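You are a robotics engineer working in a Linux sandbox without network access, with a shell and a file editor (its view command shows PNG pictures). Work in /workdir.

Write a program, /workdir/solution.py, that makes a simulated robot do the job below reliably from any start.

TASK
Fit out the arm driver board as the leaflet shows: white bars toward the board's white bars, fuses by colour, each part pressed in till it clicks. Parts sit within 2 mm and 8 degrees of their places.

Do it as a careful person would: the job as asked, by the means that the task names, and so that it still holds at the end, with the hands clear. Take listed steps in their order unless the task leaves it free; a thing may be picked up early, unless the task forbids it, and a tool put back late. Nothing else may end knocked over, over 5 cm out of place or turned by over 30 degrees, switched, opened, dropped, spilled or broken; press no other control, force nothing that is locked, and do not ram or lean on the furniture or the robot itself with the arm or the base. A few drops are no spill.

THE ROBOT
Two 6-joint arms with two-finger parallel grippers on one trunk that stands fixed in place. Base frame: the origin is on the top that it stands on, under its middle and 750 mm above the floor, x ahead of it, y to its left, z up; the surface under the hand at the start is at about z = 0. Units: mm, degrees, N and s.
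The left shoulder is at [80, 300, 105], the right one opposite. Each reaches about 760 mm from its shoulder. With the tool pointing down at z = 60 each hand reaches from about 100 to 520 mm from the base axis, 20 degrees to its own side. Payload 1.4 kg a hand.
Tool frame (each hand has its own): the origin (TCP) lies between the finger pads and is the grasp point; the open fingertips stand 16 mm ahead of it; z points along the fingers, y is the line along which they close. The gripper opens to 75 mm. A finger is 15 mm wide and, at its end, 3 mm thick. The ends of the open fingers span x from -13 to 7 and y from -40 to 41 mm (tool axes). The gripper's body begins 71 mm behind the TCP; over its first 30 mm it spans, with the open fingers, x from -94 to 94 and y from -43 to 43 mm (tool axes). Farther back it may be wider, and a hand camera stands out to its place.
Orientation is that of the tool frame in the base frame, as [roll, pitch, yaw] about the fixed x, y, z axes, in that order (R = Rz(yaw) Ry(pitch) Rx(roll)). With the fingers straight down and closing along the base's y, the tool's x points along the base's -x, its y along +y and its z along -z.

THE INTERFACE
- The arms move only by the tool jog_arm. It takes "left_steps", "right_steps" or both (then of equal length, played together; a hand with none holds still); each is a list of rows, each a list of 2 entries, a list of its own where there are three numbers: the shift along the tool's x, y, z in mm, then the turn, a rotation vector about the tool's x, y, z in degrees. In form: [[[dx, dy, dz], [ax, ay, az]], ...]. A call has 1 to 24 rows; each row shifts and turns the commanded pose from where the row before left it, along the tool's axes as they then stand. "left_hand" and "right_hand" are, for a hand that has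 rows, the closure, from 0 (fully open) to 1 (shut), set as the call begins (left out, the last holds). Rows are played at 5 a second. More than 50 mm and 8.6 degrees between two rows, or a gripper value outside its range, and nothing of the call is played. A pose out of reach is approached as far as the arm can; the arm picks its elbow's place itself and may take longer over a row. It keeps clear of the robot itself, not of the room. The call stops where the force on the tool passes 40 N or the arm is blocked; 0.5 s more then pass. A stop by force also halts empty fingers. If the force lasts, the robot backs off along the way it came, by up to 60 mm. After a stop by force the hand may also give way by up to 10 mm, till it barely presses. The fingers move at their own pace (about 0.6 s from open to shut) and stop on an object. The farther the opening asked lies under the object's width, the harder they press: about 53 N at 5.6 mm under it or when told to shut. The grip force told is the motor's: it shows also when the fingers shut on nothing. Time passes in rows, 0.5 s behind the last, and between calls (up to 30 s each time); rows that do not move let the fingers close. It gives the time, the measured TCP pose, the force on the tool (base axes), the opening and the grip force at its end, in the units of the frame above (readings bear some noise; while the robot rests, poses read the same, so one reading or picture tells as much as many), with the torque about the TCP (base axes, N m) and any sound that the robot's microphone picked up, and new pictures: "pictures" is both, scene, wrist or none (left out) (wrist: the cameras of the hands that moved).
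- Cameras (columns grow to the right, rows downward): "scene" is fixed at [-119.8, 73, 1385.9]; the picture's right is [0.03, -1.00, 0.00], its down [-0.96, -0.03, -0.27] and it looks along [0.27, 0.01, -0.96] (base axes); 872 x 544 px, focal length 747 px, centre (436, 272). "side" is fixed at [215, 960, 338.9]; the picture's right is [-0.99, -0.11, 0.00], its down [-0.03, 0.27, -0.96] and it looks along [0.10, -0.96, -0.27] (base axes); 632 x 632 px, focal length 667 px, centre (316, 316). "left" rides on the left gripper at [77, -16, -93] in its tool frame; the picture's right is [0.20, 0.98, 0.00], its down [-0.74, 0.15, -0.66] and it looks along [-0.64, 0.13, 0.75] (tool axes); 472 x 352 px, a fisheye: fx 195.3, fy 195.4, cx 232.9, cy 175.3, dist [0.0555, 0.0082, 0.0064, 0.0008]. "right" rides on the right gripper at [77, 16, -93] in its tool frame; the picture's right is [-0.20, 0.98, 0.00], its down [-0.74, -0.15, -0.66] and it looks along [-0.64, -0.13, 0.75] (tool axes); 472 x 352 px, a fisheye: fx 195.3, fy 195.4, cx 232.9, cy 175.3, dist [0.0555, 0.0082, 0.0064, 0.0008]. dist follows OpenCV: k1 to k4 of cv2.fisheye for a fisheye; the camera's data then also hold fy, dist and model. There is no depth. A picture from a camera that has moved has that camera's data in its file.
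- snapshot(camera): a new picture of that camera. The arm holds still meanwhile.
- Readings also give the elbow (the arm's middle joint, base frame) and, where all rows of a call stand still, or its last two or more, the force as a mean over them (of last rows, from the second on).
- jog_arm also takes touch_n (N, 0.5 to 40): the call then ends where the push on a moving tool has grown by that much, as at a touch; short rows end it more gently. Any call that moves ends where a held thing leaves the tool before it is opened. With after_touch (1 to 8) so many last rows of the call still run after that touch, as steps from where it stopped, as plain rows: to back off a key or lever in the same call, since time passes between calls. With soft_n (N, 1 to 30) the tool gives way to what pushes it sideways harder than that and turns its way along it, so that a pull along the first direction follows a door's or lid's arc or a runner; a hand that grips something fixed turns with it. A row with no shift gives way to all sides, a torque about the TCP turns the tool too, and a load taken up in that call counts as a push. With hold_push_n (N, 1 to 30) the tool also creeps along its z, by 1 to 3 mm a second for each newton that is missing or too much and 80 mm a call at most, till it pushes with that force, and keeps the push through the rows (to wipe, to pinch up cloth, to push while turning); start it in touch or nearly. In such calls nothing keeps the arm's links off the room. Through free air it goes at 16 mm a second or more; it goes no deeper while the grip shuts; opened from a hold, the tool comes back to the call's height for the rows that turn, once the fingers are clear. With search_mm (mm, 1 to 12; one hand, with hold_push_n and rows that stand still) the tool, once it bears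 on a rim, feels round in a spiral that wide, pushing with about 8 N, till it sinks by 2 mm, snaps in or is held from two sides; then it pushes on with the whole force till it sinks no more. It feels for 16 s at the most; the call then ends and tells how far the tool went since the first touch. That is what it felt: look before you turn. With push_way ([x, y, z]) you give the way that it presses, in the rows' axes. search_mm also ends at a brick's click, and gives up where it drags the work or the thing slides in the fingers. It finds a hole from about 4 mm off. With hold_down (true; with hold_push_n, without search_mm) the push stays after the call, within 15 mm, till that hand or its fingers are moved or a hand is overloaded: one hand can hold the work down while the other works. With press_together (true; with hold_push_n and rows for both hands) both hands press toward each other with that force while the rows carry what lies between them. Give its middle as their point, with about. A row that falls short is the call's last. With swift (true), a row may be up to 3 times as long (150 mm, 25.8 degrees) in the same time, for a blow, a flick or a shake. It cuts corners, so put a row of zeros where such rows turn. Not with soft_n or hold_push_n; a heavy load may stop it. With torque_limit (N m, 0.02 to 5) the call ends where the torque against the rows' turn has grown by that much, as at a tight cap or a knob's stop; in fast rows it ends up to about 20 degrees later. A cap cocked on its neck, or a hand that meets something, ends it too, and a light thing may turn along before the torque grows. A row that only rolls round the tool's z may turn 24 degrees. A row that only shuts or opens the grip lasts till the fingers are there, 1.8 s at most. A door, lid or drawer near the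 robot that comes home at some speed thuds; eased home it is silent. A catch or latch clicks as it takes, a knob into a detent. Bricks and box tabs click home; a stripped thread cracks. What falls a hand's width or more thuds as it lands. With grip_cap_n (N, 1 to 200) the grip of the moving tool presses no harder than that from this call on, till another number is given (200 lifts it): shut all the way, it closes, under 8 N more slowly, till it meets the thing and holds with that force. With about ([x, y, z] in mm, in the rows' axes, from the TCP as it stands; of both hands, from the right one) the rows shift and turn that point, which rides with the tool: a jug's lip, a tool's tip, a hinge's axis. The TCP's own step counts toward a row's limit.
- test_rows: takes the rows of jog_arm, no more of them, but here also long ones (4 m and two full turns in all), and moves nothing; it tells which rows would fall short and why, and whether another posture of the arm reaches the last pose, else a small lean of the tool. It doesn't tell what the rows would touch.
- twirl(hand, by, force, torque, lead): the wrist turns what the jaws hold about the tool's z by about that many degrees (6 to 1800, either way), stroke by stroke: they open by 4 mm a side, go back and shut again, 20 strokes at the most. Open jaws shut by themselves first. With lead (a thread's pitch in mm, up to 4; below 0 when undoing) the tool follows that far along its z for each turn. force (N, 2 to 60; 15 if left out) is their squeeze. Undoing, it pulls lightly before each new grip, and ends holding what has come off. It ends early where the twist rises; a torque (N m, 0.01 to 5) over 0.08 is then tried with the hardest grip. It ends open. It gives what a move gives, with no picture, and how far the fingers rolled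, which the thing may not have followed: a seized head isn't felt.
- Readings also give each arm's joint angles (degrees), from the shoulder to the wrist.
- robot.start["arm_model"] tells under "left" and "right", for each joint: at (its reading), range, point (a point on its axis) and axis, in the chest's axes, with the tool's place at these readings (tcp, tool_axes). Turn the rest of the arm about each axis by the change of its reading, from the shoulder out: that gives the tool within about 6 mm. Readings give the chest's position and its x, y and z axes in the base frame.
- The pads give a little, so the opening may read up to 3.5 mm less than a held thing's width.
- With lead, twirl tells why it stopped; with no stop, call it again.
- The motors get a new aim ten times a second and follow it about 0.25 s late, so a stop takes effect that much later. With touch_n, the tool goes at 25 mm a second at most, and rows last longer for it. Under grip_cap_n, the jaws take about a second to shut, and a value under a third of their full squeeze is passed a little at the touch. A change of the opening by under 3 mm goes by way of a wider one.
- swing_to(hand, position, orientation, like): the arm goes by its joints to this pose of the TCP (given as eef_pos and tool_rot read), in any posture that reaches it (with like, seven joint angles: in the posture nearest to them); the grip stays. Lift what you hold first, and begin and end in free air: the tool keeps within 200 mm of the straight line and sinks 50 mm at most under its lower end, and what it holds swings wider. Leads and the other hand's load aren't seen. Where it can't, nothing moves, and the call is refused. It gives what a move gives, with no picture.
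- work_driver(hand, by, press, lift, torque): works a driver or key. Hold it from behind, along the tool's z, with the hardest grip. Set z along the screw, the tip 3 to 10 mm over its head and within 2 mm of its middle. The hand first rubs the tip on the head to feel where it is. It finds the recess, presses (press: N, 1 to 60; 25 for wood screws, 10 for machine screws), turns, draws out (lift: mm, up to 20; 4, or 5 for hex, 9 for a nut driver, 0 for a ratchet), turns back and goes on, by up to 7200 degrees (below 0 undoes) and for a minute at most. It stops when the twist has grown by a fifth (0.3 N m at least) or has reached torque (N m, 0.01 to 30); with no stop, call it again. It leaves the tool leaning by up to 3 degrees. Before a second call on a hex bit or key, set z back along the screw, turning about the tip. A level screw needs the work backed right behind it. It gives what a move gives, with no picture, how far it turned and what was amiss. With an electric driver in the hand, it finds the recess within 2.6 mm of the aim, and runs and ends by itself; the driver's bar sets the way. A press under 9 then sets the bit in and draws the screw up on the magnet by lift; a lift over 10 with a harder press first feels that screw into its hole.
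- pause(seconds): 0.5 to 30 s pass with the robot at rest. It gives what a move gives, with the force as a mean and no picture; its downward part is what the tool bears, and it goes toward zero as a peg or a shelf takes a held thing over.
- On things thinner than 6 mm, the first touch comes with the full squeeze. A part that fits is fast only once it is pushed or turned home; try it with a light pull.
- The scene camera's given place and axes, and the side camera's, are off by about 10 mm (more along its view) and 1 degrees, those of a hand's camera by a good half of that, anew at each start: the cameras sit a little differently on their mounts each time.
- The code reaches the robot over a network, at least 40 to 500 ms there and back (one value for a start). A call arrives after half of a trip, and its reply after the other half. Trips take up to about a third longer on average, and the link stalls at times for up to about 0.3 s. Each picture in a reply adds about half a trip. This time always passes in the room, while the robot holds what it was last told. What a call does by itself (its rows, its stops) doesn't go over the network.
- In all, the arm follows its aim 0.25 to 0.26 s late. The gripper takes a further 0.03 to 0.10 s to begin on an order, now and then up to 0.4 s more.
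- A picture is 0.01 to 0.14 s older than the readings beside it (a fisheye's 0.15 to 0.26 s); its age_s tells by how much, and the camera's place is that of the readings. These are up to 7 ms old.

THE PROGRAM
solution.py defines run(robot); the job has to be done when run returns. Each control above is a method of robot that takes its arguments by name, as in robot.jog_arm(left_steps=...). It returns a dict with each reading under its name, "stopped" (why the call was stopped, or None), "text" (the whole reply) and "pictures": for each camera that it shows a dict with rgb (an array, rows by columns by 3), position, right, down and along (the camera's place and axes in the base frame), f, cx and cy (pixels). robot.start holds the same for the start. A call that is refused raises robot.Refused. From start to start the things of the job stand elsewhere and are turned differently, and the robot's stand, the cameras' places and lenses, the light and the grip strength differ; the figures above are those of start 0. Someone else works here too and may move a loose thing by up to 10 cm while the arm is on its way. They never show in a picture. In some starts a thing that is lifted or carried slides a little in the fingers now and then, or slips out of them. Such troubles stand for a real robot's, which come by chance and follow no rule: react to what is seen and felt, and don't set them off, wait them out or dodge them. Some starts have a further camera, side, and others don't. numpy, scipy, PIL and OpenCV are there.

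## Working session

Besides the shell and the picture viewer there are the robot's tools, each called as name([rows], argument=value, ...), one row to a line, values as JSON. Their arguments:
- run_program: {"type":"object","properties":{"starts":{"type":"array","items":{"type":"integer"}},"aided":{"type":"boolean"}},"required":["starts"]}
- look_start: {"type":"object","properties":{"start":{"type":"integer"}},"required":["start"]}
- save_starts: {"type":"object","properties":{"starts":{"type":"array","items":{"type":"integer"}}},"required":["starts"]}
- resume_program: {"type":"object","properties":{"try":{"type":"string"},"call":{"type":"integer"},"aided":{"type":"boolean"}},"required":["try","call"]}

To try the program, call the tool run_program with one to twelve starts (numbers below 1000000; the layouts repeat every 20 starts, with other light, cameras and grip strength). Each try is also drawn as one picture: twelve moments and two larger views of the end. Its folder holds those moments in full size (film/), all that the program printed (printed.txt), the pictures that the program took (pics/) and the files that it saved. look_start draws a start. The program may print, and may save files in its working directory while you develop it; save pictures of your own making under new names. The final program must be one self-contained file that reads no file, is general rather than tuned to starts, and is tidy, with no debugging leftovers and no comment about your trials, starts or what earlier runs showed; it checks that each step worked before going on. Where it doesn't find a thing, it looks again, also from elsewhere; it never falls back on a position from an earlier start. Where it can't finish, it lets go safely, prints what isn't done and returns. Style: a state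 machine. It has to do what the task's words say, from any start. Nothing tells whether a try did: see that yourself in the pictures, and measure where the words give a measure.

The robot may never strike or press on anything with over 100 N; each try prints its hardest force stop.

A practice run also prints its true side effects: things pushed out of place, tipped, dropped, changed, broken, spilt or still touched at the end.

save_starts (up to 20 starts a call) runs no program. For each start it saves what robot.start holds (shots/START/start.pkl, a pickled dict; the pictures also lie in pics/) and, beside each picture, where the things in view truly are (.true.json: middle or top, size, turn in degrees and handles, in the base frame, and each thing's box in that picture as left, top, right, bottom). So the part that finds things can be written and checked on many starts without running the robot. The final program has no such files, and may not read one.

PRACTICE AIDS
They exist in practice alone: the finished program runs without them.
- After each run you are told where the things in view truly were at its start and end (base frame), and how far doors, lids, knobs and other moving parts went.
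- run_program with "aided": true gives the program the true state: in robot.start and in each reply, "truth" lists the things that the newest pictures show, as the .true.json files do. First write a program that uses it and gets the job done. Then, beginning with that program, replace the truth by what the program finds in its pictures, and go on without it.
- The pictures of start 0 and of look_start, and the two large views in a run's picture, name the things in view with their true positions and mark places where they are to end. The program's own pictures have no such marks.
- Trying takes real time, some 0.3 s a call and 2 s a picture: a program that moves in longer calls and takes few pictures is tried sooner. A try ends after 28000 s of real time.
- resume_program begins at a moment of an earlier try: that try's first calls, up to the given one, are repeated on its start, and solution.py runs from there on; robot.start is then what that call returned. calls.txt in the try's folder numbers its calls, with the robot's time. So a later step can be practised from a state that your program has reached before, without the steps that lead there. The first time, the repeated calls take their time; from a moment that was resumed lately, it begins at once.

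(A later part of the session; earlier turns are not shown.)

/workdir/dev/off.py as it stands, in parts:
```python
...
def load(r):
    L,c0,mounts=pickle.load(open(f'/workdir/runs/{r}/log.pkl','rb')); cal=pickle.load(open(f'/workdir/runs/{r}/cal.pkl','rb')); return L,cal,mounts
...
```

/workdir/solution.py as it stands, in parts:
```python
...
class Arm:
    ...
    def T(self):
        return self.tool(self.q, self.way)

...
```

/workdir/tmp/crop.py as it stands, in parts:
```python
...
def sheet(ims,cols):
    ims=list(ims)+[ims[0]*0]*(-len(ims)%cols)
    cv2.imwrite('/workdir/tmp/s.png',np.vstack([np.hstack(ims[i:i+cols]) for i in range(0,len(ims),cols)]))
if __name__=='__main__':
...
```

run_program(starts=[60,61,62,63,64,65,66,67,68,69], aided=false)

```text
start 60: the program ran to its end; ended at 1402 s after 504 calls; force stops 0; side effects: none; picture: runs/025_start60/film.png
truly, at the start (base frame, mm): arm driver board middle [333.0, 114.0, 13.0], turned 14.0 degrees; purple driver module middle [167.0, 403.0, 14.0], turned 77.0 degrees; purple driver module middle [536.0, 371.0, 14.0], turned 12.0 degrees; purple driver module middle [389.0, 256.0, 19.0], turned -28.0 degrees; purple driver module middle [329.0, 274.0, 18.0], turned -4.0 degrees; black processor module middle [486.0, 98.0, 8.0], turned -82.0 degrees; blue display module middle [480.0, 425.0, 12.0], turned -136.0 degrees; orange relay middle [464.0, -214.0, 21.0], turned 90.0 degrees; green terminal plug middle [379.0, -69.0, 16.0], turned -9.0 degrees; orange relay middle [167.0, -188.0, 17.0], turned 105.0 degrees; green terminal plug middle [242.0, -157.0, 16.0], turned -126.0 degrees; red fuse middle [232.0, -121.0, 6.0], turned -131.0 degrees; blue fuse middle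 [235.0, -298.0, 6.0], turned -1.0 degrees; yellow fuse middle [314.0, -67.0, 6.0], turned 132.0 degrees; modules tray middle [360.0, 375.0, 21.0], turned -90.0 degrees; fuses and relays tray middle [360.0, -175.0, 21.0], turned -90.0 degrees
truly, at the end (base frame, mm): arm driver board middle [333.0, 114.0, 13.0], turned 13.0 degrees; purple driver module middle [260.0, 138.0, 32.0], turned 13.0 degrees; purple driver module middle [345.0, 159.0, 32.0], turned 14.0 degrees; purple driver module middle [388.0, 168.0, 32.0], turned 14.0 degrees; purple driver module middle [302.0, 148.0, 31.0], turned 13.0 degrees; black processor module middle [280.0, 95.0, 25.0], turned 14.0 degrees; blue display module middle [338.0, 108.0, 25.0], turned 13.0 degrees; orange relay middle [410.0, 126.0, 34.0], turned 13.0 degrees; green terminal plug middle [370.0, 73.0, 28.0], turned 14.0 degrees; orange relay middle [377.0, 118.0, 34.0], turned 14.0 degrees; green terminal plug middle [409.0, 82.0, 28.0], turned 12.0 degrees; red fuse middle [274.0, 50.0, 28.0], turned -167.0 degrees; blue fuse middle [303.0, 57.0, 28.0], turned -167.0 degrees; yellow fuse middle [333.0, 64.0, 28.0], turned -167.0 degrees; red plug middle [250.0, -448.0, 10.0], turned -180.0 degrees; blue plug middle [212.0, -449.0, 9.0], turned -180.0 degrees
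display: it did not click
blue fuse: it seems to have moved
blue fuse: it is not where it was
yellow fuse: it has to be held otherwise
plug: the fingers did not get to their place
relay: it cannot be taken where it lies
All parts are fitted.

start 61: the program ran to its end; ended at 1542 s after 477 calls; force stops 0; side effects: none; picture: runs/025_start61/film.png
truly, at the start (base frame, mm): arm driver board middle [308.0, 91.0, 13.0], turned -90.0 degrees; purple driver module middle [129.0, 189.0, 14.0], turned -67.0 degrees; purple driver module middle [386.0, 259.0, 16.0], turned 107.0 degrees; purple driver module middle [474.0, 160.0, 14.0], turned -93.0 degrees; purple driver module middle [194.0, 191.0, 14.0], turned -97.0 degrees; black processor module middle [372.0, 510.0, 13.0], turned -116.0 degrees; blue display module middle [219.0, 436.0, 12.0], turned -21.0 degrees; orange relay middle [487.0, -129.0, 21.0], turned -5.0 degrees; green terminal plug middle [423.0, 96.0, 12.0], turned -137.0 degrees; orange relay middle [406.0, -68.0, 21.0], turned -11.0 degrees; green terminal plug middle [561.0, -216.0, 12.0], turned 91.0 degrees; red fuse middle [229.0, -186.0, 6.0], turned -43.0 degrees; blue fuse middle [229.0, -276.0, 6.0], turned -76.0 degrees; yellow fuse middle [181.0, -150.0, 2.0], turned -128.0 degrees; modules tray middle [333.0, 399.0, 21.0], turned -90.0 degrees; fuses and relays tray middle [360.0, -175.0, 21.0], turned -90.0 degrees
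truly, at the end (base frame, mm): arm driver board middle [308.0, 91.0, 13.0], turned -90.0 degrees; purple driver module middle [349.0, 113.0, 32.0], turned -90.0 degrees; purple driver module middle [349.0, 25.0, 32.0], turned -90.0 degrees; purple driver module middle [349.0, 69.0, 32.0], turned -89.0 degrees; purple driver module middle [350.0, 157.0, 32.0], turned -90.0 degrees; black processor module middle [302.0, 147.0, 25.0], turned -90.0 degrees; blue display module middle [302.0, 88.0, 25.0], turned -90.0 degrees; orange relay middle [302.0, 13.0, 34.0], turned -89.0 degrees; green terminal plug middle [260.0, 65.0, 28.0], turned -90.0 degrees; orange relay middle [302.0, 48.0, 34.0], turned -91.0 degrees; green terminal plug middle [260.0, 25.0, 28.0], turned -91.0 degrees; red fuse middle [260.0, 163.0, 28.0], turned -90.0 degrees; blue fuse middle [260.0, 134.0, 28.0], turned 90.0 degrees; yellow fuse middle [260.0, 103.0, 28.0], turned -90.0 degrees; red plug middle [250.0, -448.0, 10.0], turned -180.0 degrees; red plug middle [294.0, -448.0, 10.0], turned 180.0 degrees
processor: it is not where it was
red fuse: the fingers did not get to their place
plug: it seems to have moved
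plug: the fingers stopped at 0.0 mm, not at 21.5 mm
plug: it seems to have moved
All parts are fitted.

start 62: the program ran to its end; ended at 1709 s after 597 calls; force stops 0; side effects: none; picture: runs/025_start62/film.png
truly, at the start (base frame, mm): arm driver board middle [313.0, -55.0, 13.0], turned -100.0 degrees; purple driver module middle [337.0, 58.0, 12.0], turned -91.0 degrees; purple driver module middle [180.0, -68.0, 14.0], turned -137.0 degrees; purple driver module middle [311.0, 299.0, 18.0], turned -180.0 degrees; purple driver module middle [260.0, 193.0, 19.0], turned 169.0 degrees; black processor module middle [476.0, 144.0, 12.0], turned -119.0 degrees; blue display module middle [422.0, 348.0, 13.0], turned -17.0 degrees; orange relay middle [480.0, -14.0, 17.0], turned 120.0 degrees; green terminal plug middle [444.0, -206.0, 16.0], turned -13.0 degrees; orange relay middle [191.0, -355.0, 17.0], turned 115.0 degrees; green terminal plug middle [326.0, -397.0, 16.0], turned -90.0 degrees; red fuse middle [235.0, -342.0, 6.0], turned 83.0 degrees; blue fuse middle [217.0, -427.0, 11.0], turned 90.0 degrees; yellow fuse middle [185.0, -250.0, 2.0], turned 38.0 degrees; fuses and relays tray middle [360.0, -325.0, 21.0], turned -90.0 degrees; modules tray middle [360.0, 225.0, 21.0], turned -90.0 degrees
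truly, at the end (base frame, mm): arm driver board middle [313.0, -56.0, 13.0], turned -100.0 degrees; purple driver module middle [350.0, -84.0, 32.0], turned -101.0 degrees; purple driver module middle [343.0, -128.0, 32.0], turned -99.0 degrees; purple driver module middle [357.0, -41.0, 32.0], turned -100.0 degrees; purple driver module middle [365.0, 3.0, 32.0], turned -100.0 degrees; black processor module middle [316.0, 1.0, 25.0], turned -100.0 degrees; blue display module middle [306.0, -57.0, 25.0], turned -100.0 degrees; orange relay middle [293.0, -132.0, 34.0], turned -100.0 degrees; green terminal plug middle [261.0, -73.0, 28.0], turned -101.0 degrees; orange relay middle [299.0, -97.0, 34.0], turned -99.0 degrees; green terminal plug middle [254.0, -113.0, 28.0], turned -101.0 degrees; red fuse middle [277.0, 23.0, 28.0], turned -100.0 degrees; blue fuse middle [272.0, -6.0, 28.0], turned 80.0 degrees; yellow fuse middle [267.0, -36.0, 28.0], turned 80.0 degrees; blue t-shirt middle [311.0, 522.0, 28.0], its own corners (two of the hem, then the upper outer ends) [[252.0, 470.0, 2.0], [290.0, 558.0, 1.0], [369.0, 458.0, 1.0], [327.0, 475.0, 37.0]], the middle of its top edge [335.0, 485.0, 29.0], 22% lying open; red plug middle [250.0, -598.0, 10.0], turned -180.0 degrees
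processor: it did not click
driver: it did not click
driver: it did not click
driver: it did not click
driver: none is in sight
red fuse: the fingers stopped at 0.0 mm, not at 4.5 mm
yellow fuse: pick: out of reach
yellow fuse: the fingers stopped at 0.0 mm, not at 18.4 mm
yellow fuse: pick: out of reach
yellow fuse: pick: out of reach
yellow fuse: it cannot be taken where it lies
yellow fuse: the fingers did not get to their place
yellow fuse: it has to be held otherwise
All parts are fitted.

start 63: the program ran to its end; ended at 1700 s after 552 calls; force stops 0; side effects: none; picture: runs/025_start63/film.png
truly, at the start (base frame, mm): arm driver board middle [366.0, -63.0, 13.0], turned -19.0 degrees; purple driver module middle [228.0, 151.0, 18.0], turned 48.0 degrees; purple driver module middle [106.0, -58.0, 14.0], turned 18.0 degrees; purple driver module middle [568.0, 214.0, 14.0], turned 55.0 degrees; purple driver module middle [383.0, 353.0, 18.0], turned -127.0 degrees; black processor module middle [332.0, 112.0, 11.0], turned -5.0 degrees; blue display module middle [197.0, 68.0, 8.0], turned 173.0 degrees; orange relay middle [343.0, -355.0, 21.0], turned 2.0 degrees; green terminal plug middle [181.0, -255.0, 12.0], turned 28.0 degrees; orange relay middle [325.0, -468.0, 21.0], turned -163.0 degrees; green terminal plug middle [285.0, -195.0, 16.0], turned -64.0 degrees; red fuse middle [347.0, -460.0, 6.0], turned -59.0 degrees; blue fuse middle [173.0, -369.0, 2.0], turned 43.0 degrees; yellow fuse middle [239.0, -458.0, 6.0], turned 118.0 degrees; modules tray middle [338.0, 253.0, 21.0], turned -85.0 degrees; blue plug middle [212.0, -599.0, 9.0], turned -180.0 degrees
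truly, at the end (base frame, mm): arm driver board middle [335.0, -16.0, 13.0], turned -20.0 degrees; purple driver module middle [329.0, 30.0, 32.0], turned -20.0 degrees; purple driver module middle [287.0, 44.0, 32.0], turned -19.0 degrees; purple driver module middle [412.0, 1.0, 32.0], turned -19.0 degrees; purple driver module middle [370.0, 15.0, 31.0], turned -20.0 degrees; black processor module middle [281.0, -3.0, 25.0], turned -19.0 degrees; blue display module middle [336.0, -23.0, 25.0], turned -20.0 degrees; orange relay middle [374.0, -36.0, 34.0], turned -18.0 degrees; green terminal plug middle [382.0, -83.0, 28.0], turned -21.0 degrees; orange relay middle [407.0, -48.0, 34.0], turned -20.0 degrees; green terminal plug middle [344.0, -70.0, 28.0], turned -19.0 degrees; red fuse middle [252.0, -37.0, 28.0], turned -20.0 degrees; blue fuse middle [280.0, -47.0, 28.0], turned 160.0 degrees; yellow fuse middle [308.0, -57.0, 28.0], turned 160.0 degrees; blue t-shirt middle [311.0, 522.0, 28.0], its own corners (two of the hem, then the upper outer ends) [[252.0, 470.0, 2.0], [290.0, 558.0, 1.0], [369.0, 458.0, 1.0], [327.0, 475.0, 37.0]], the middle of its top edge [335.0, 485.0, 29.0], 22% lying open; red plug middle [250.0, -598.0, 10.0], turned -180.0 degrees
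display: the board is not where it was
driver: it did not click
driver: it did not click
driver: it seems to have moved
red fuse: the fingers did not get to their place
red fuse: it cannot be taken where it lies
red fuse: it cannot be taken where it lies
red fuse: it did not click
blue fuse: the fingers did not get to their place
All parts are fitted.

start 64: the program ran to its end; ended at 1643 s after 507 calls; force stops 0; side effects: none; picture: runs/025_start64/film.png
truly, at the start (base frame, mm): arm driver board middle [320.0, -200.0, 13.0], turned -90.0 degrees; purple driver module middle [351.0, 53.0, 18.0], turned 28.0 degrees; purple driver module middle [291.0, 50.0, 18.0], turned 106.0 degrees; purple driver module middle [325.0, 144.0, 18.0], turned -168.0 degrees; purple driver module middle [236.0, -44.0, 19.0], turned 148.0 degrees; black processor module middle [165.0, 57.0, 8.0], turned -29.0 degrees; blue display module middle [470.0, 178.0, 12.0], turned 17.0 degrees; orange relay middle [431.0, -591.0, 21.0], turned -127.0 degrees; green terminal plug middle [285.0, -566.0, 16.0], turned -98.0 degrees; orange relay middle [429.0, -132.0, 17.0], turned 80.0 degrees; green terminal plug middle [470.0, -391.0, 16.0], turned -135.0 degrees; red fuse middle [229.0, -427.0, 6.0], turned 147.0 degrees; blue fuse middle [159.0, -479.0, 2.0], turned -66.0 degrees; yellow fuse middle [180.0, -315.0, 2.0], turned 82.0 degrees; blue t-shirt middle [311.0, 372.0, 28.0], its own corners (two of the hem, then the upper outer ends) [[252.0, 320.0, 2.0], [290.0, 408.0, 1.0], [369.0, 308.0, 1.0], [327.0, 325.0, 37.0]], the middle of its top edge [335.0, 335.0, 29.0], 22% lying open; fuses and relays tray middle [360.0, -475.0, 21.0], turned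 -90.0 degrees
truly, at the end (base frame, mm): arm driver board middle [320.0, -200.0, 13.0], turned -90.0 degrees; purple driver module middle [362.0, -134.0, 32.0], turned -90.0 degrees; purple driver module middle [361.0, -266.0, 32.0], turned -89.0 degrees; purple driver module middle [361.0, -178.0, 31.0], turned -90.0 degrees; purple driver module middle [361.0, -222.0, 32.0], turned -91.0 degrees; black processor module middle [314.0, -144.0, 26.0], turned -91.0 degrees; blue display module middle [314.0, -203.0, 25.0], turned -89.0 degrees; orange relay middle [314.0, -243.0, 34.0], turned -89.0 degrees; green terminal plug middle [272.0, -266.0, 28.0], turned -88.0 degrees; orange relay middle [315.0, -278.0, 34.0], turned -91.0 degrees; green terminal plug middle [272.0, -226.0, 28.0], turned -90.0 degrees; red fuse middle [272.0, -128.0, 28.0], turned -90.0 degrees; blue fuse middle [272.0, -158.0, 28.0], turned -90.0 degrees; yellow fuse middle [272.0, -188.0, 28.0], turned -90.0 degrees; blue t-shirt middle [311.0, 372.0, 28.0], its own corners (two of the hem, then the upper outer ends) [[252.0, 320.0, 2.0], [290.0, 408.0, 1.0], [369.0, 308.0, 1.0], [327.0, 325.0, 37.0]], the middle of its top edge [335.0, 335.0, 29.0], 22% lying open; fuses and relays tray middle [360.0, -475.0, 21.0], turned -90.0 degrees
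display: it is not where it was
display: it is not where it was
display: none is in sight
driver: it did not click
driver: it did not click
yellow fuse: it seems to have moved
yellow fuse: it is not where it was
yellow fuse: it has to be held otherwise
All parts are fitted.

start 65: the program ran to its end; ended at 1707 s after 559 calls; force stops 0; side effects: none; picture: runs/025_start65/film.png
truly, at the start (base frame, mm): arm driver board middle [254.0, 49.0, 13.0], turned -10.0 degrees; purple driver module middle [434.0, 216.0, 18.0], turned -46.0 degrees; purple driver module middle [231.0, 295.0, 18.0], turned -16.0 degrees; purple driver module middle [287.0, 304.0, 18.0], turned 90.0 degrees; purple driver module middle [379.0, 420.0, 18.0], turned 10.0 degrees; black processor module middle [269.0, 401.0, 12.0], turned -104.0 degrees; blue display module middle [493.0, 309.0, 8.0], turned 24.0 degrees; orange relay middle [122.0, -165.0, 17.0], turned -124.0 degrees; green terminal plug middle [102.0, -39.0, 12.0], turned -138.0 degrees; orange relay middle [394.0, -117.0, 21.0], turned 163.0 degrees; green terminal plug middle [424.0, -272.0, 16.0], turned -8.0 degrees; red fuse middle [206.0, -288.0, 6.0], turned 91.0 degrees; blue fuse middle [208.0, -352.0, 6.0], turned -180.0 degrees; yellow fuse middle [241.0, -170.0, 6.0], turned -55.0 degrees; modules tray middle [310.0, 325.0, 21.0], turned -90.0 degrees; fuses and relays tray middle [310.0, -225.0, 21.0], turned -90.0 degrees
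truly, at the end (base frame, mm): arm driver board middle [254.0, 49.0, 13.0], turned -10.0 degrees; purple driver module middle [325.0, 78.0, 32.0], turned -10.0 degrees; purple driver module middle [196.0, 100.0, 32.0], turned -10.0 degrees; purple driver module middle [282.0, 85.0, 31.0], turned -10.0 degrees; purple driver module middle [239.0, 93.0, 32.0], turned -10.0 degrees; black processor module middle [197.0, 52.0, 25.0], turned -9.0 degrees; blue display module middle [256.0, 42.0, 25.0], turned -9.0 degrees; orange relay middle [295.0, 36.0, 34.0], turned -8.0 degrees; green terminal plug middle [271.0, -3.0, 28.0], turned -9.0 degrees; orange relay middle [329.0, 30.0, 34.0], turned -9.0 degrees; green terminal plug middle [311.0, -10.0, 28.0], turned -8.0 degrees; red fuse middle [174.0, 14.0, 28.0], turned 170.0 degrees; blue fuse middle [204.0, 9.0, 28.0], turned 170.0 degrees; yellow fuse middle [234.0, 4.0, 28.0], turned 170.0 degrees; red plug middle [244.0, -498.0, 10.0], turned 180.0 degrees; green plug middle [282.0, -497.0, 11.0], turned 180.0 degrees
driver: no way to its seat as it is held
red fuse: the fingers did not get to their place
red fuse: it has to be held otherwise
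red fuse: it did not click
yellow fuse: the fingers did not get to their place
yellow fuse: it did not click
All parts are fitted.

start 66: the program ran to its end; ended at 1397 s after 440 calls; force stops 0; side effects: none; picture: runs/025_start66/film.png
truly, at the start (base frame, mm): arm driver board middle [320.0, -50.0, 13.0], turned -90.0 degrees; purple driver module middle [187.0, 256.0, 14.0], turned -156.0 degrees; purple driver module middle [468.0, 14.0, 14.0], turned -63.0 degrees; purple driver module middle [152.0, -80.0, 14.0], turned 76.0 degrees; purple driver module middle [412.0, 305.0, 18.0], turned 74.0 degrees; black processor module middle [171.0, 182.0, 8.0], turned 39.0 degrees; blue display module middle [301.0, 152.0, 13.0], turned -138.0 degrees; orange relay middle [487.0, -41.0, 17.0], turned -75.0 degrees; green terminal plug middle [410.0, -268.0, 17.0], turned 6.0 degrees; orange relay middle [365.0, -432.0, 21.0], turned -136.0 degrees; green terminal plug middle [306.0, -388.0, 16.0], turned 67.0 degrees; red fuse middle [177.0, -291.0, 2.0], turned -81.0 degrees; blue fuse middle [255.0, -346.0, 6.0], turned 61.0 degrees; yellow fuse middle [184.0, -154.0, 2.0], turned 45.0 degrees; fuses and relays tray middle [360.0, -325.0, 21.0], turned -90.0 degrees; modules tray middle [360.0, 225.0, 21.0], turned -90.0 degrees
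truly, at the end (base frame, mm): arm driver board middle [320.0, -50.0, 13.0], turned -90.0 degrees; purple driver module middle [362.0, -72.0, 32.0], turned -90.0 degrees; purple driver module middle [361.0, 16.0, 31.0], turned -90.0 degrees; purple driver module middle [361.0, -116.0, 32.0], turned -89.0 degrees; purple driver module middle [361.0, -28.0, 31.0], turned -89.0 degrees; black processor module middle [314.0, 6.0, 25.0], turned -89.0 degrees; blue display module middle [314.0, -53.0, 25.0], turned -90.0 degrees; orange relay middle [314.0, -127.0, 34.0], turned -90.0 degrees; green terminal plug middle [272.0, -116.0, 28.0], turned -92.0 degrees; orange relay middle [314.0, -93.0, 34.0], turned -89.0 degrees; green terminal plug middle [272.0, -76.0, 28.0], turned -91.0 degrees; red fuse middle [272.0, 22.0, 28.0], turned -90.0 degrees; blue fuse middle [272.0, -8.0, 28.0], turned -90.0 degrees; yellow fuse middle [272.0, -38.0, 28.0], turned -90.0 degrees; blue t-shirt middle [311.0, 522.0, 28.0], its own corners (two of the hem, then the upper outer ends) [[252.0, 470.0, 2.0], [290.0, 558.0, 1.0], [369.0, 458.0, 1.0], [327.0, 475.0, 37.0]], the middle of its top edge [335.0, 485.0, 29.0], 22% lying open; red plug middle [250.0, -598.0, 10.0], turned -180.0 degrees
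processor: locate: out of reach
driver: it did not click
driver: it did not click
red fuse: no way to its seat as it is held
red fuse: it has to be held otherwise
relay: the board or the part has shifted
All parts are fitted.

start 67: the program ran to its end; ended at 2514 s after 742 calls; force stops 0; side effects: none; picture: runs/025_start67/film.png
truly, at the start (base frame, mm): arm driver board middle [328.0, -250.0, 13.0], turned -77.0 degrees; purple driver module middle [287.0, -84.0, 19.0], turned 15.0 degrees; purple driver module middle [427.0, 7.0, 18.0], turned -2.0 degrees; purple driver module middle [372.0, 97.0, 18.0], turned -153.0 degrees; purple driver module middle [164.0, -253.0, 14.0], turned -171.0 degrees; black processor module middle [125.0, -169.0, 8.0], turned 131.0 degrees; blue display module middle [291.0, 136.0, 12.0], turned -32.0 degrees; orange relay middle [345.0, -530.0, 21.0], turned -74.0 degrees; green terminal plug middle [277.0, -413.0, 16.0], turned -46.0 degrees; orange relay middle [125.0, -570.0, 17.0], turned 104.0 degrees; green terminal plug middle [261.0, -544.0, 16.0], turned -36.0 degrees; red fuse middle [200.0, -483.0, 6.0], turned 10.0 degrees; blue fuse middle [277.0, -583.0, 6.0], turned -132.0 degrees; yellow fuse middle [199.0, -411.0, 6.0], turned 167.0 degrees; blue t-shirt middle [261.0, 322.0, 28.0], its own corners (two of the hem, then the upper outer ends) [[202.0, 270.0, 2.0], [240.0, 358.0, 1.0], [319.0, 258.0, 1.0], [277.0, 275.0, 37.0]], the middle of its top edge [285.0, 285.0, 29.0], 22% lying open; driver board leaflet middle [567.0, -236.0, 133.0], turned -90.0 degrees
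truly, at the end (base frame, mm): arm driver board middle [328.0, -251.0, 13.0], turned -77.0 degrees; purple driver module middle [373.0, -263.0, 32.0], turned -77.0 degrees; purple driver module middle [383.0, -306.0, 32.0], turned -77.0 degrees; purple driver module middle [353.0, -177.0, 31.0], turned -77.0 degrees; purple driver module middle [363.0, -220.0, 32.0], turned -77.0 degrees; black processor module middle [309.0, -197.0, 25.0], turned -77.0 degrees; blue display module middle [323.0, -255.0, 25.0], turned -77.0 degrees; orange relay middle [332.0, -294.0, 34.0], turned -78.0 degrees; green terminal plug middle [296.0, -326.0, 28.0], turned -77.0 degrees; orange relay middle [340.0, -329.0, 34.0], turned -77.0 degrees; green terminal plug middle [287.0, -287.0, 28.0], turned -76.0 degrees; red fuse middle [265.0, -191.0, 28.0], turned 103.0 degrees; blue fuse middle [272.0, -220.0, 28.0], turned 103.0 degrees; yellow fuse middle [278.0, -249.0, 28.0], turned 103.0 degrees; fuses and relays tray middle [317.0, -524.0, 21.0], turned -90.0 degrees; blue t-shirt middle [261.0, 322.0, 28.0], its own corners (two of the hem, then the upper outer ends) [[202.0, 270.0, 2.0], [240.0, 358.0, 1.0], [319.0, 258.0, 1.0], [277.0, 275.0, 37.0]], the middle of its top edge [285.0, 285.0, 29.0], 22% lying open
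display: press: out of reach
red fuse: it is not where it was
blue fuse: it seems to have moved
blue fuse: it is not where it was
blue fuse: the fingers did not get to their place
blue fuse: it cannot be taken where it lies
plug: the fingers stopped at 12.9 mm, not at 21.5 mm
plug: the fingers stopped at 21.1 mm, not at 13.5 mm
plug: the fingers did not get to their place
plug: the fingers did not get to their place
relay: it has to be held otherwise
relay: it has to be held otherwise
relay: it has to be held otherwise
relay: it has to be held otherwise
relay: it has to be held otherwise
relay: it has to be held otherwise
relay: it has to be held otherwise
relay: it did not click
All parts are fitted.

start 68: the program ran to its end; ended at 1346 s after 467 calls; force stops 0; side effects: none; picture: runs/025_start68/film.png
truly, at the start (base frame, mm): arm driver board middle [320.0, -98.0, 13.0], turned -90.0 degrees; purple driver module middle [395.0, 85.0, 18.0], turned 94.0 degrees; purple driver module middle [175.0, 99.0, 14.0], turned 87.0 degrees; purple driver module middle [407.0, 149.0, 18.0], turned -129.0 degrees; purple driver module middle [162.0, 14.0, 14.0], turned -155.0 degrees; black processor module middle [304.0, 276.0, 12.0], turned -144.0 degrees; blue display module middle [451.0, -104.0, 8.0], turned 14.0 degrees; orange relay middle [419.0, -347.0, 21.0], turned 19.0 degrees; green terminal plug middle [181.0, -158.0, 12.0], turned -5.0 degrees; orange relay middle [315.0, -254.0, 21.0], turned 149.0 degrees; green terminal plug middle [490.0, -444.0, 16.0], turned -1.0 degrees; red fuse middle [304.0, -393.0, 6.0], turned 6.0 degrees; blue fuse middle [153.0, -449.0, 2.0], turned 139.0 degrees; yellow fuse middle [229.0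, -364.0, 6.0], turned 81.0 degrees; fuses and relays tray middle [360.0, -375.0, 21.0], turned -90.0 degrees; modules tray middle [360.0, 175.0, 21.0], turned -90.0 degrees
truly, at the end (base frame, mm): arm driver board middle [320.0, -98.0, 13.0], turned -90.0 degrees; purple driver module middle [361.0, -120.0, 32.0], turned -89.0 degrees; purple driver module middle [361.0, -164.0, 32.0], turned -89.0 degrees; purple driver module middle [361.0, -32.0, 32.0], turned -89.0 degrees; purple driver module middle [361.0, -76.0, 32.0], turned -89.0 degrees; black processor module middle [314.0, -42.0, 25.0], turned -90.0 degrees; blue display module middle [314.0, -101.0, 25.0], turned -89.0 degrees; orange relay middle [314.0, -176.0, 34.0], turned -89.0 degrees; green terminal plug middle [272.0, -125.0, 28.0], turned -90.0 degrees; orange relay middle [314.0, -141.0, 34.0], turned -89.0 degrees; green terminal plug middle [272.0, -165.0, 28.0], turned -91.0 degrees; red fuse middle [271.0, -27.0, 28.0], turned -90.0 degrees; blue fuse middle [272.0, -56.0, 28.0], turned 90.0 degrees; yellow fuse middle [272.0, -87.0, 28.0], turned -90.0 degrees; blue t-shirt middle [311.0, 472.0, 28.0], its own corners (two of the hem, then the upper outer ends) [[252.0, 420.0, 2.0], [290.0, 508.0, 1.0], [369.0, 408.0, 1.0], [327.0, 425.0, 37.0]], the middle of its top edge [335.0, 435.0, 29.0], 22% lying open; fuses and relays tray middle [359.0, -375.0, 21.0], turned -90.0 degrees
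processor: it seems to have moved
processor: it is not where it was
relay: it did not click
All parts are fitted.

start 69: the program ran to its end; ended at 1886 s after 636 calls; force stops 0; side effects: none; picture: runs/025_start69/film.png
truly, at the start (base frame, mm): arm driver board middle [318.0, 4.0, 13.0], turned -96.0 degrees; purple driver module middle [315.0, 420.0, 18.0], turned 79.0 degrees; purple driver module middle [549.0, 245.0, 14.0], turned 71.0 degrees; purple driver module middle [472.0, 371.0, 18.0], turned 97.0 degrees; purple driver module middle [459.0, -61.0, 14.0], turned 134.0 degrees; black processor module middle [474.0, 7.0, 8.0], turned 125.0 degrees; blue display module middle [397.0, 180.0, 12.0], turned 74.0 degrees; orange relay middle [258.0, -425.0, 17.0], turned -6.0 degrees; green terminal plug middle [388.0, -388.0, 16.0], turned -122.0 degrees; orange relay middle [474.0, -256.0, 21.0], turned 164.0 degrees; green terminal plug middle [576.0, -285.0, 12.0], turned -48.0 degrees; red fuse middle [252.0, -339.0, 6.0], turned -17.0 degrees; blue fuse middle [184.0, -367.0, 2.0], turned -7.0 degrees; yellow fuse middle [223.0, -188.0, 6.0], turned -178.0 degrees; modules tray middle [345.0, 300.0, 21.0], turned -92.0 degrees; fuses and relays tray middle [360.0, -275.0, 21.0], turned -90.0 degrees
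truly, at the end (base frame, mm): arm driver board middle [156.0, 49.0, 13.0], turned 146.0 degrees; purple driver module middle [188.0, -22.0, 32.0], turned 147.0 degrees; purple driver module middle [114.0, 27.0, 31.0], turned 147.0 degrees; purple driver module middle [78.0, 52.0, 32.0], turned 146.0 degrees; purple driver module middle [151.0, 3.0, 31.0], turned 146.0 degrees; black processor module middle [206.0, 23.0, 25.0], turned 146.0 degrees; blue display module middle [157.0, 56.0, 25.0], turned 146.0 degrees; orange relay middle [123.0, 78.0, 34.0], turned 147.0 degrees; green terminal plug middle [127.0, 126.0, 28.0], turned 144.0 degrees; orange relay middle [94.0, 98.0, 34.0], turned 148.0 degrees; green terminal plug middle [161.0, 104.0, 28.0], turned 145.0 degrees; red fuse middle [242.0, 50.0, 28.0], turned -34.0 degrees; blue fuse middle [217.0, 66.0, 28.0], turned -34.0 degrees; yellow fuse middle [192.0, 83.0, 28.0], turned -34.0 degrees; blue t-shirt middle [311.0, 572.0, 28.0], its own corners (two of the hem, then the upper outer ends) [[252.0, 520.0, 2.0], [290.0, 608.0, 1.0], [369.0, 508.0, 1.0], [327.0, 525.0, 37.0]], the middle of its top edge [335.0, 535.0, 29.0], 22% lying open; red plug middle [250.0, -548.0, 10.0], turned -180.0 degrees
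driver: it did not click
driver: it did not click
driver: it did not click
driver: the board has moved
driver: the board or the part has shifted
driver: it did not click
driver: it did not click
driver: it has to be held otherwise
driver: it cannot go on as it is held
driver: it is not where it was
driver: the board is not where it was
driver: the board is not where it was
driver: the board is not where it was
driver: the board is not where it was
driver: it has to be held otherwise
driver: post_watcher: out of reach
red fuse: the fingers did not get to their place
All parts are fitted.
```

```bash
cd /workdir; ls runs/025_start69 runs/025_start69/film; ls runs/025_start69/pics | wc -l; ls runs/025_start69/pics | head -8; cat runs/025_start69/printed.txt | head -40; tail -3 runs/025_start69/calls.txt
```

```text
runs/025_start69:
calls.txt
film
film.png
pics
printed.txt
solution.py

runs/025_start69/film:
00_0s.png
01_55s.png
02_97s.png
03_202s.png
04_300s.png
05_458s.png
06_632s.png
07_917s.png
08_1075s.png
09_1323s.png
10_1546s.png
11_1886s.png
536
000_left.json
000_left.png
000_right.json
000_right.png
000_scene.json
000_scene.png
000_side.json
000_side.png
driver: it did not click
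driver: it did not click
driver: it did not click
driver: the board has moved
driver: the board or the part has shifted
driver: it did not click
driver: it did not click
driver: it has to be held otherwise
driver: it cannot go on as it is held
driver: it is not where it was
driver: the board is not where it was
driver: the board is not where it was
driver: the board is not where it was
driver: the board is not where it was
driver: it has to be held otherwise
driver: post_watcher: out of reach
red fuse: the fingers did not get to their place
All parts are fitted.
634 1875.0 s jog_arm
635 1884.7 s jog_arm
636 1886.0 s jog_arm
```

View /workdir/runs/025_start69/film.png

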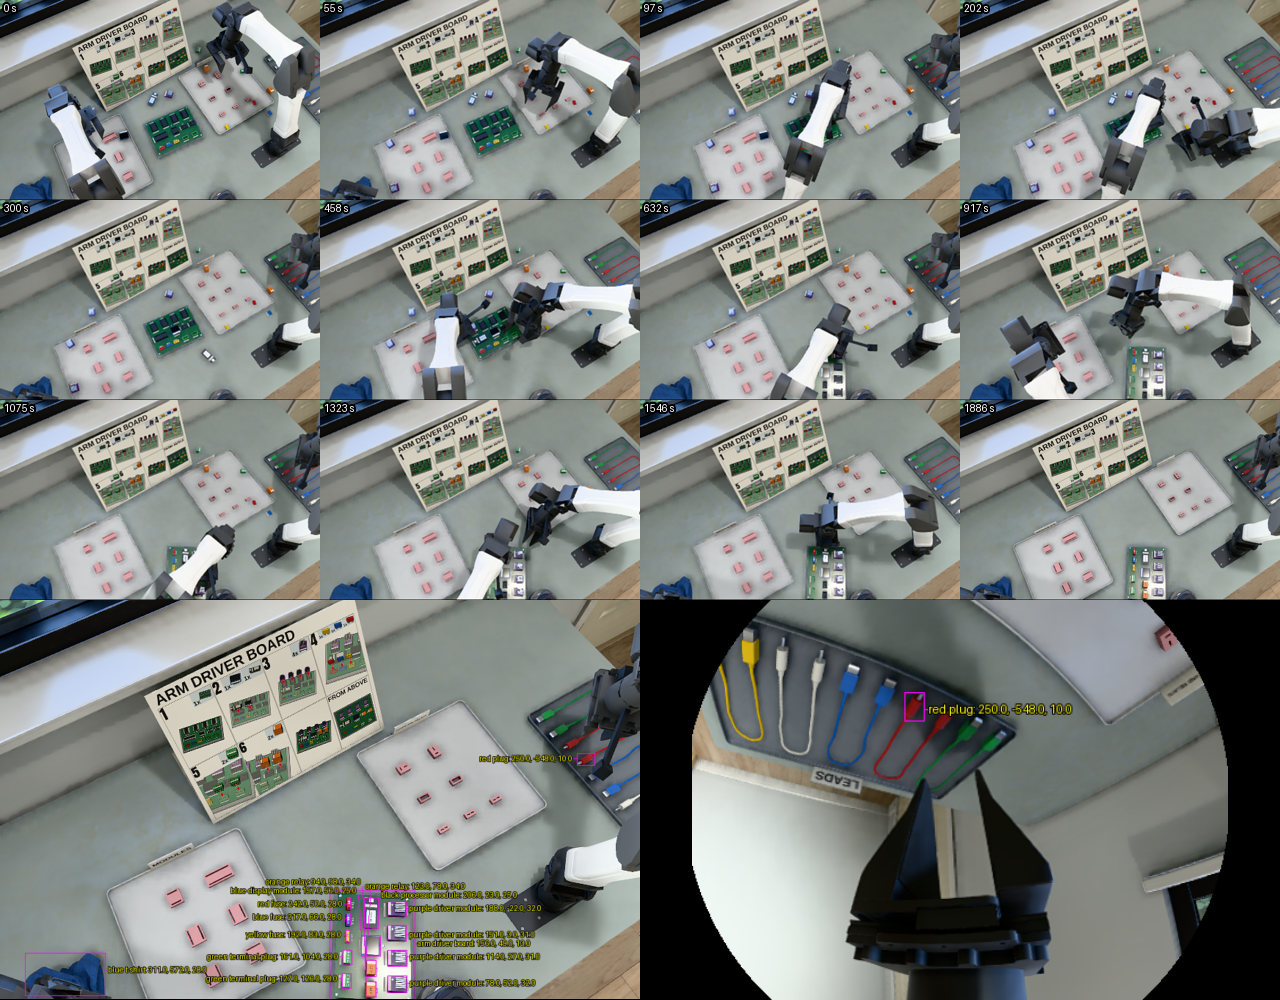

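```bash
cd /workdir/runs/025_start69; awk '$2>440 && $2<700' calls.txt | awk '{printf "%s:%s%s ", $1,$2,($4=="jog_arm"?"":$4)}'; echo; cat pics/050_*.json | head -c 700; echo; python3 - <<'E'
import json,glob
for f in sorted(glob.glob('pics/*.json'))[55:125]:
    d=json.load(open(f)); print(f[5:-5],d.get('time_s'),[round(x) for x in d['position']],end=' | ')
E
```

```text
137:441.7 138:445.3 139:446.7 140:448.4 141:452.4 142:454.0 143:455.4 144:456.8 145:458.1 146:459.5 147:460.9 148:462.3 149:467.1 150:471.4 151:473.0 152:474.6 153:478.8 154:480.2 155:481.6 156:483.0 157:484.3 158:489.1 159:493.7 160:496.3 161:499.3 162:501.1 163:504.2 164:508.7 165:509.9 166:514.1 167:519.5 168:521.1 169:522.7 170:526.3 171:527.7 172:529.1 173:530.4 174:531.8 175:536.6 176:540.8 177:542.3 178:543.9 179:547.1 180:548.5 181:550.0 182:554.6 183:559.2 184:561.5 185:564.3 186:566.1 187:567.7 188:571.3 189:574.9 190:579.7 191:581.4 192:582.8 193:584.4 194:585.9 195:587.7 196:589.5 197:591.3 198:593.0 199:594.8 200:597.8 201:599.2 202:601.0 203:604.1 204:607.8 205:617.0 206:619.2 207:627.1 208:632.1 209:634.6 210:639.6 211:659.3 212:665.6 213:674.0 214:678.2 215:679.9 216:680.9 217:682.2 218:683.8 219:685.6 220:687.2 221:694.1 222:697.8 

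150_left None [364, 2, 161] | 151_right None [202, -15, 191] | 156_left None [365, 2, 143] | 161_left None [365, 0, 148] | 162_right None [201, -15, 189] | 164_left None [370, 7, 148] | 165_right None [201, -16, 188] | 167_left None [368, 14, 152] | 168_right None [201, -15, 188] | 171_left None [369, 12, 163] | 172_right None [201, -15, 188] | 174_left None [364, 13, 164] | 175_right None [201, -15, 188] | 185_left None [362, 14, 148] | 187_left None [361, 13, 164] | 188_right None [200, -16, 187] | 195_left None [364, 14, 144] | 199_left None [362, 14, 165] | 203_left None [368, 5, 186] | 204_left None [364, 11, 186] | 206_left None [360, 6, 160] | 207_right None [208, -16, 192] | 213_left None [360, 6, 144] | 216_left None [360, 5, 162] | 217_right None [207, -16, 190] | 221_left None [361, 7, 140] | 225_left None [363, 6, 145] | 227_right None [207, -16, 189] | 230_left None [130, 2, 148] | 243_left None [143, 20, 185] | 244_left None [136, 10, 130] | 245_left None [153, -84, 128] | 247_left None [216, 56, 123] | 248_left None [168, 17, 173] | 249_left None [130, -86, 185] | 251_left None [264, 7, 190] | 252_left None [69, -70, 188] | 253_left None [431, -82, 159] | 254_left None [396, -3, 122] | 257_right None [381, 26, 150] | 263_right None [388, 14, 138] | 264_right None [342, -66, 159] | 265_right None [185, -60, 182] | 266_right None [269, -26, 245] | 268_right None [344, -67, 161] | 269_right None [338, -50, 217] | 271_right None [257, -37, 252] | 272_right None [345, -64, 162] | 273_right None [273, -54, 220] | 274_right None [238, -97, 184] | 276_right None [340, -65, 161] | 277_right None [374, 50, 258] | 278_right None [165, -35, 187] | 279_right None [75, 66, 164] | 281_right None [71, 69, 140] | 282_left None [308, -6, 198] | 290_right None [68, 69, 123]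 | 293_right None [60, 77, 171] | 294_left None [309, -6, 199] | 296_left None [540, 195, 155] | 297_left None [476, 288, 115] | 298_left None [404, 276, 111] | 306_left None [431, 272, 114] | 307_left None [199, 38, 114] | 311_left None [192, 60, 123] | 312_left None [244, -10, 140] | 313_left None [340, -13, 112] | 314_left None [331, -9, 170] | 322_left None [330, -10, 162] | 323_left None [40, 55, 173] | cat: 'pics/050_*.json': No such file or directory
```

```bash
cd /workdir; cat > tmp/sheet.py <<'E'
import sys,glob,cv2,numpy as np
run,a,b=sys.argv[1],int(sys.argv[2]),int(sys.argv[3]); s=float(sys.argv[4]) if len(sys.argv)>4 else .8
fs=[f for f in sorted(glob.glob('/workdir/runs/%s/pics/*.png'%run),key=lambda f:int(f.split('/')[-1].split('_')[0])) if a<=int(f.split('/')[-1].split('_')[0])<=b and ('left' in f or 'right' in f)]
ims=[]
for f in fs:
    im=cv2.resize(cv2.imread(f),None,fx=s,fy=s,interpolation=cv2.INTER_AREA); cv2.putText(im,f.split('/')[-1][:-4],(2,14),0,.5,(0,255,255),1); ims.append(im)
k=int(1600//ims[0].shape[1])
while len(ims)%k: ims.append(0*ims[0])
cv2.imwrite('/workdir/tmp/s.png',np.vstack([np.hstack(ims[i:i+k]) for i in range(0,len(ims),k)]))
E
python3 tmp/sheet.py 025_start69 156 257 0.66; sed -n 150,152p runs/025_start69/calls.txt; python3 -c "
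import json;d=json.load(open('runs/025_start69/pics/156_left.json'));print(d.keys())"
```

```text
150 471.4 s jog_arm
151 473.0 s jog_arm
152 474.6 s jog_arm
dict_keys(['position', 'right', 'down', 'along', 'f', 'cx', 'cy', 'fy', 'dist', 'model', 'age_s'])
```

View /workdir/tmp/s.png

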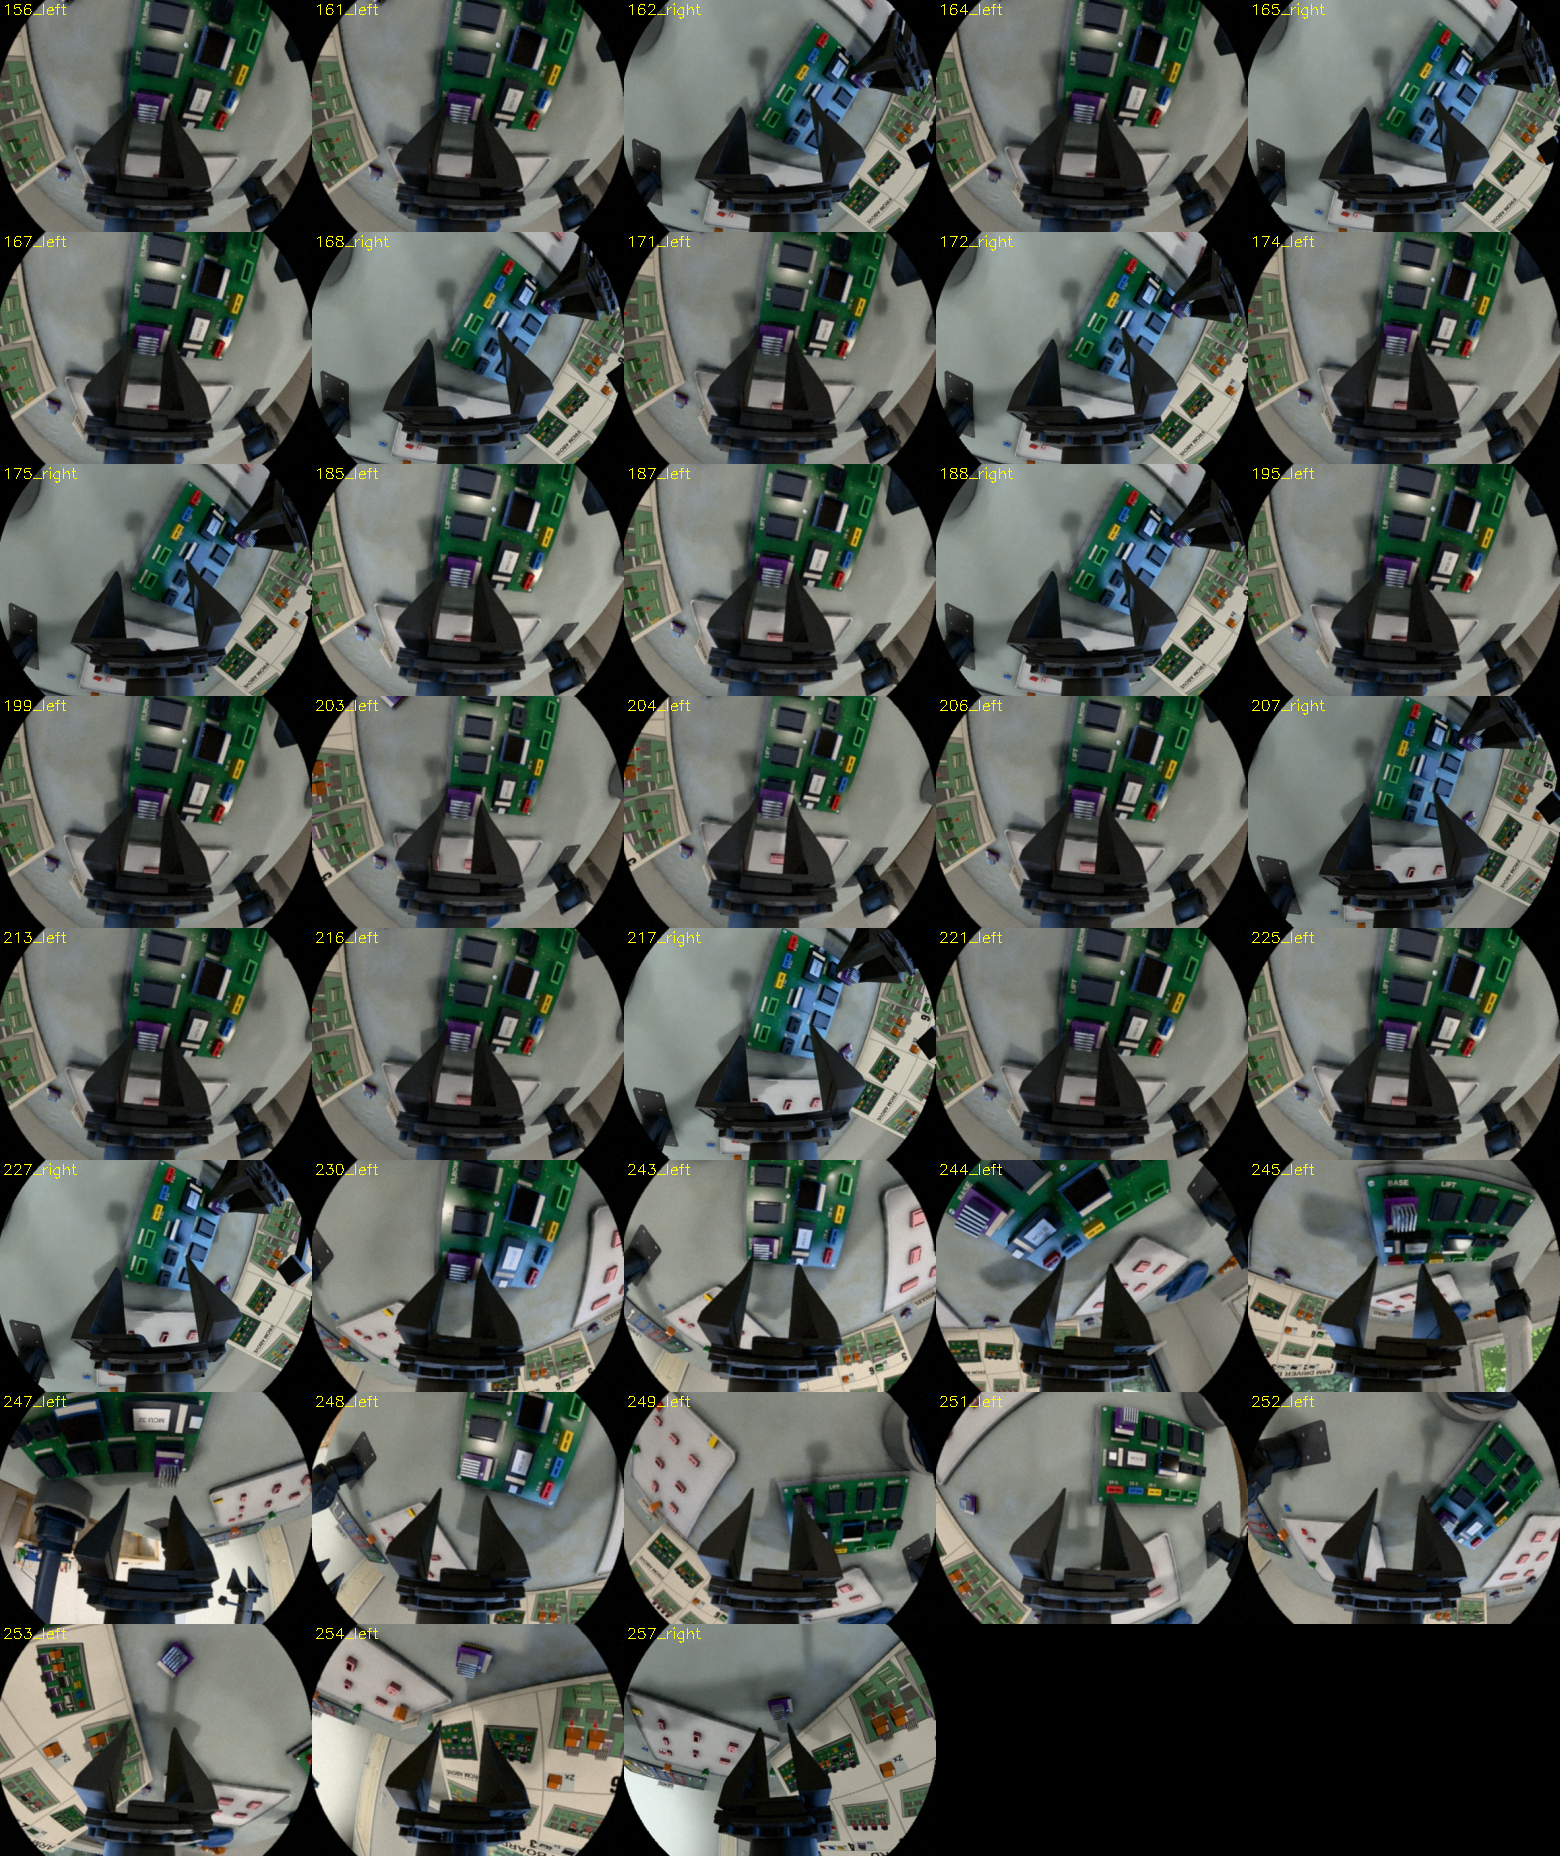

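```bash
cd /workdir; cat > dev/probe1.py <<'E'
import numpy as np
from scipy.spatial.transform import Rotation
def show(r,tag):
    t=[(x['name'][:10],np.round(x['centre'],1).tolist(),{k:v for k,v in x.items() if k in('yaw','tilt','size')}) for x in r.get('truth') or [] if 'board' in x['name'] and 'leaf' not in x['name'] or 'driver module' in x['name'] and abs(x['centre'][0]-360)<60 and abs(x['centre'][1]-60)<60]
    print(tag,r['time_s'],'F',r['left_force'],'p',r['left_eef_pos'],r['left_tool_rot'],'gap',r['left_finger_gap'],r.get('heard'),r.get('stopped'),t)
def run(robot):
    r=robot.start; show(r,'start')
    z=[[[0,0,0],[0,0,0]]]
    r=robot.jog_arm(left_steps=z,pictures='wrist'); show(r,'still')
    for i in range(3):
        R=Rotation.from_euler('xyz',r['left_tool_rot'],degrees=True).as_matrix()
        r=robot.jog_arm(left_steps=[[(R.T@[0,0,-3.]).tolist(),[0,0,0]]]+z*3,pictures='wrist'); show(r,'down')
        if r.get('heard') or r['stopped']: break
    r=robot.jog_arm(left_steps=z*3,left_hand=0.6,pictures='wrist'); show(r,'open')
E
cp dev/probe1.py solution.py
```

```text
(no output)
```

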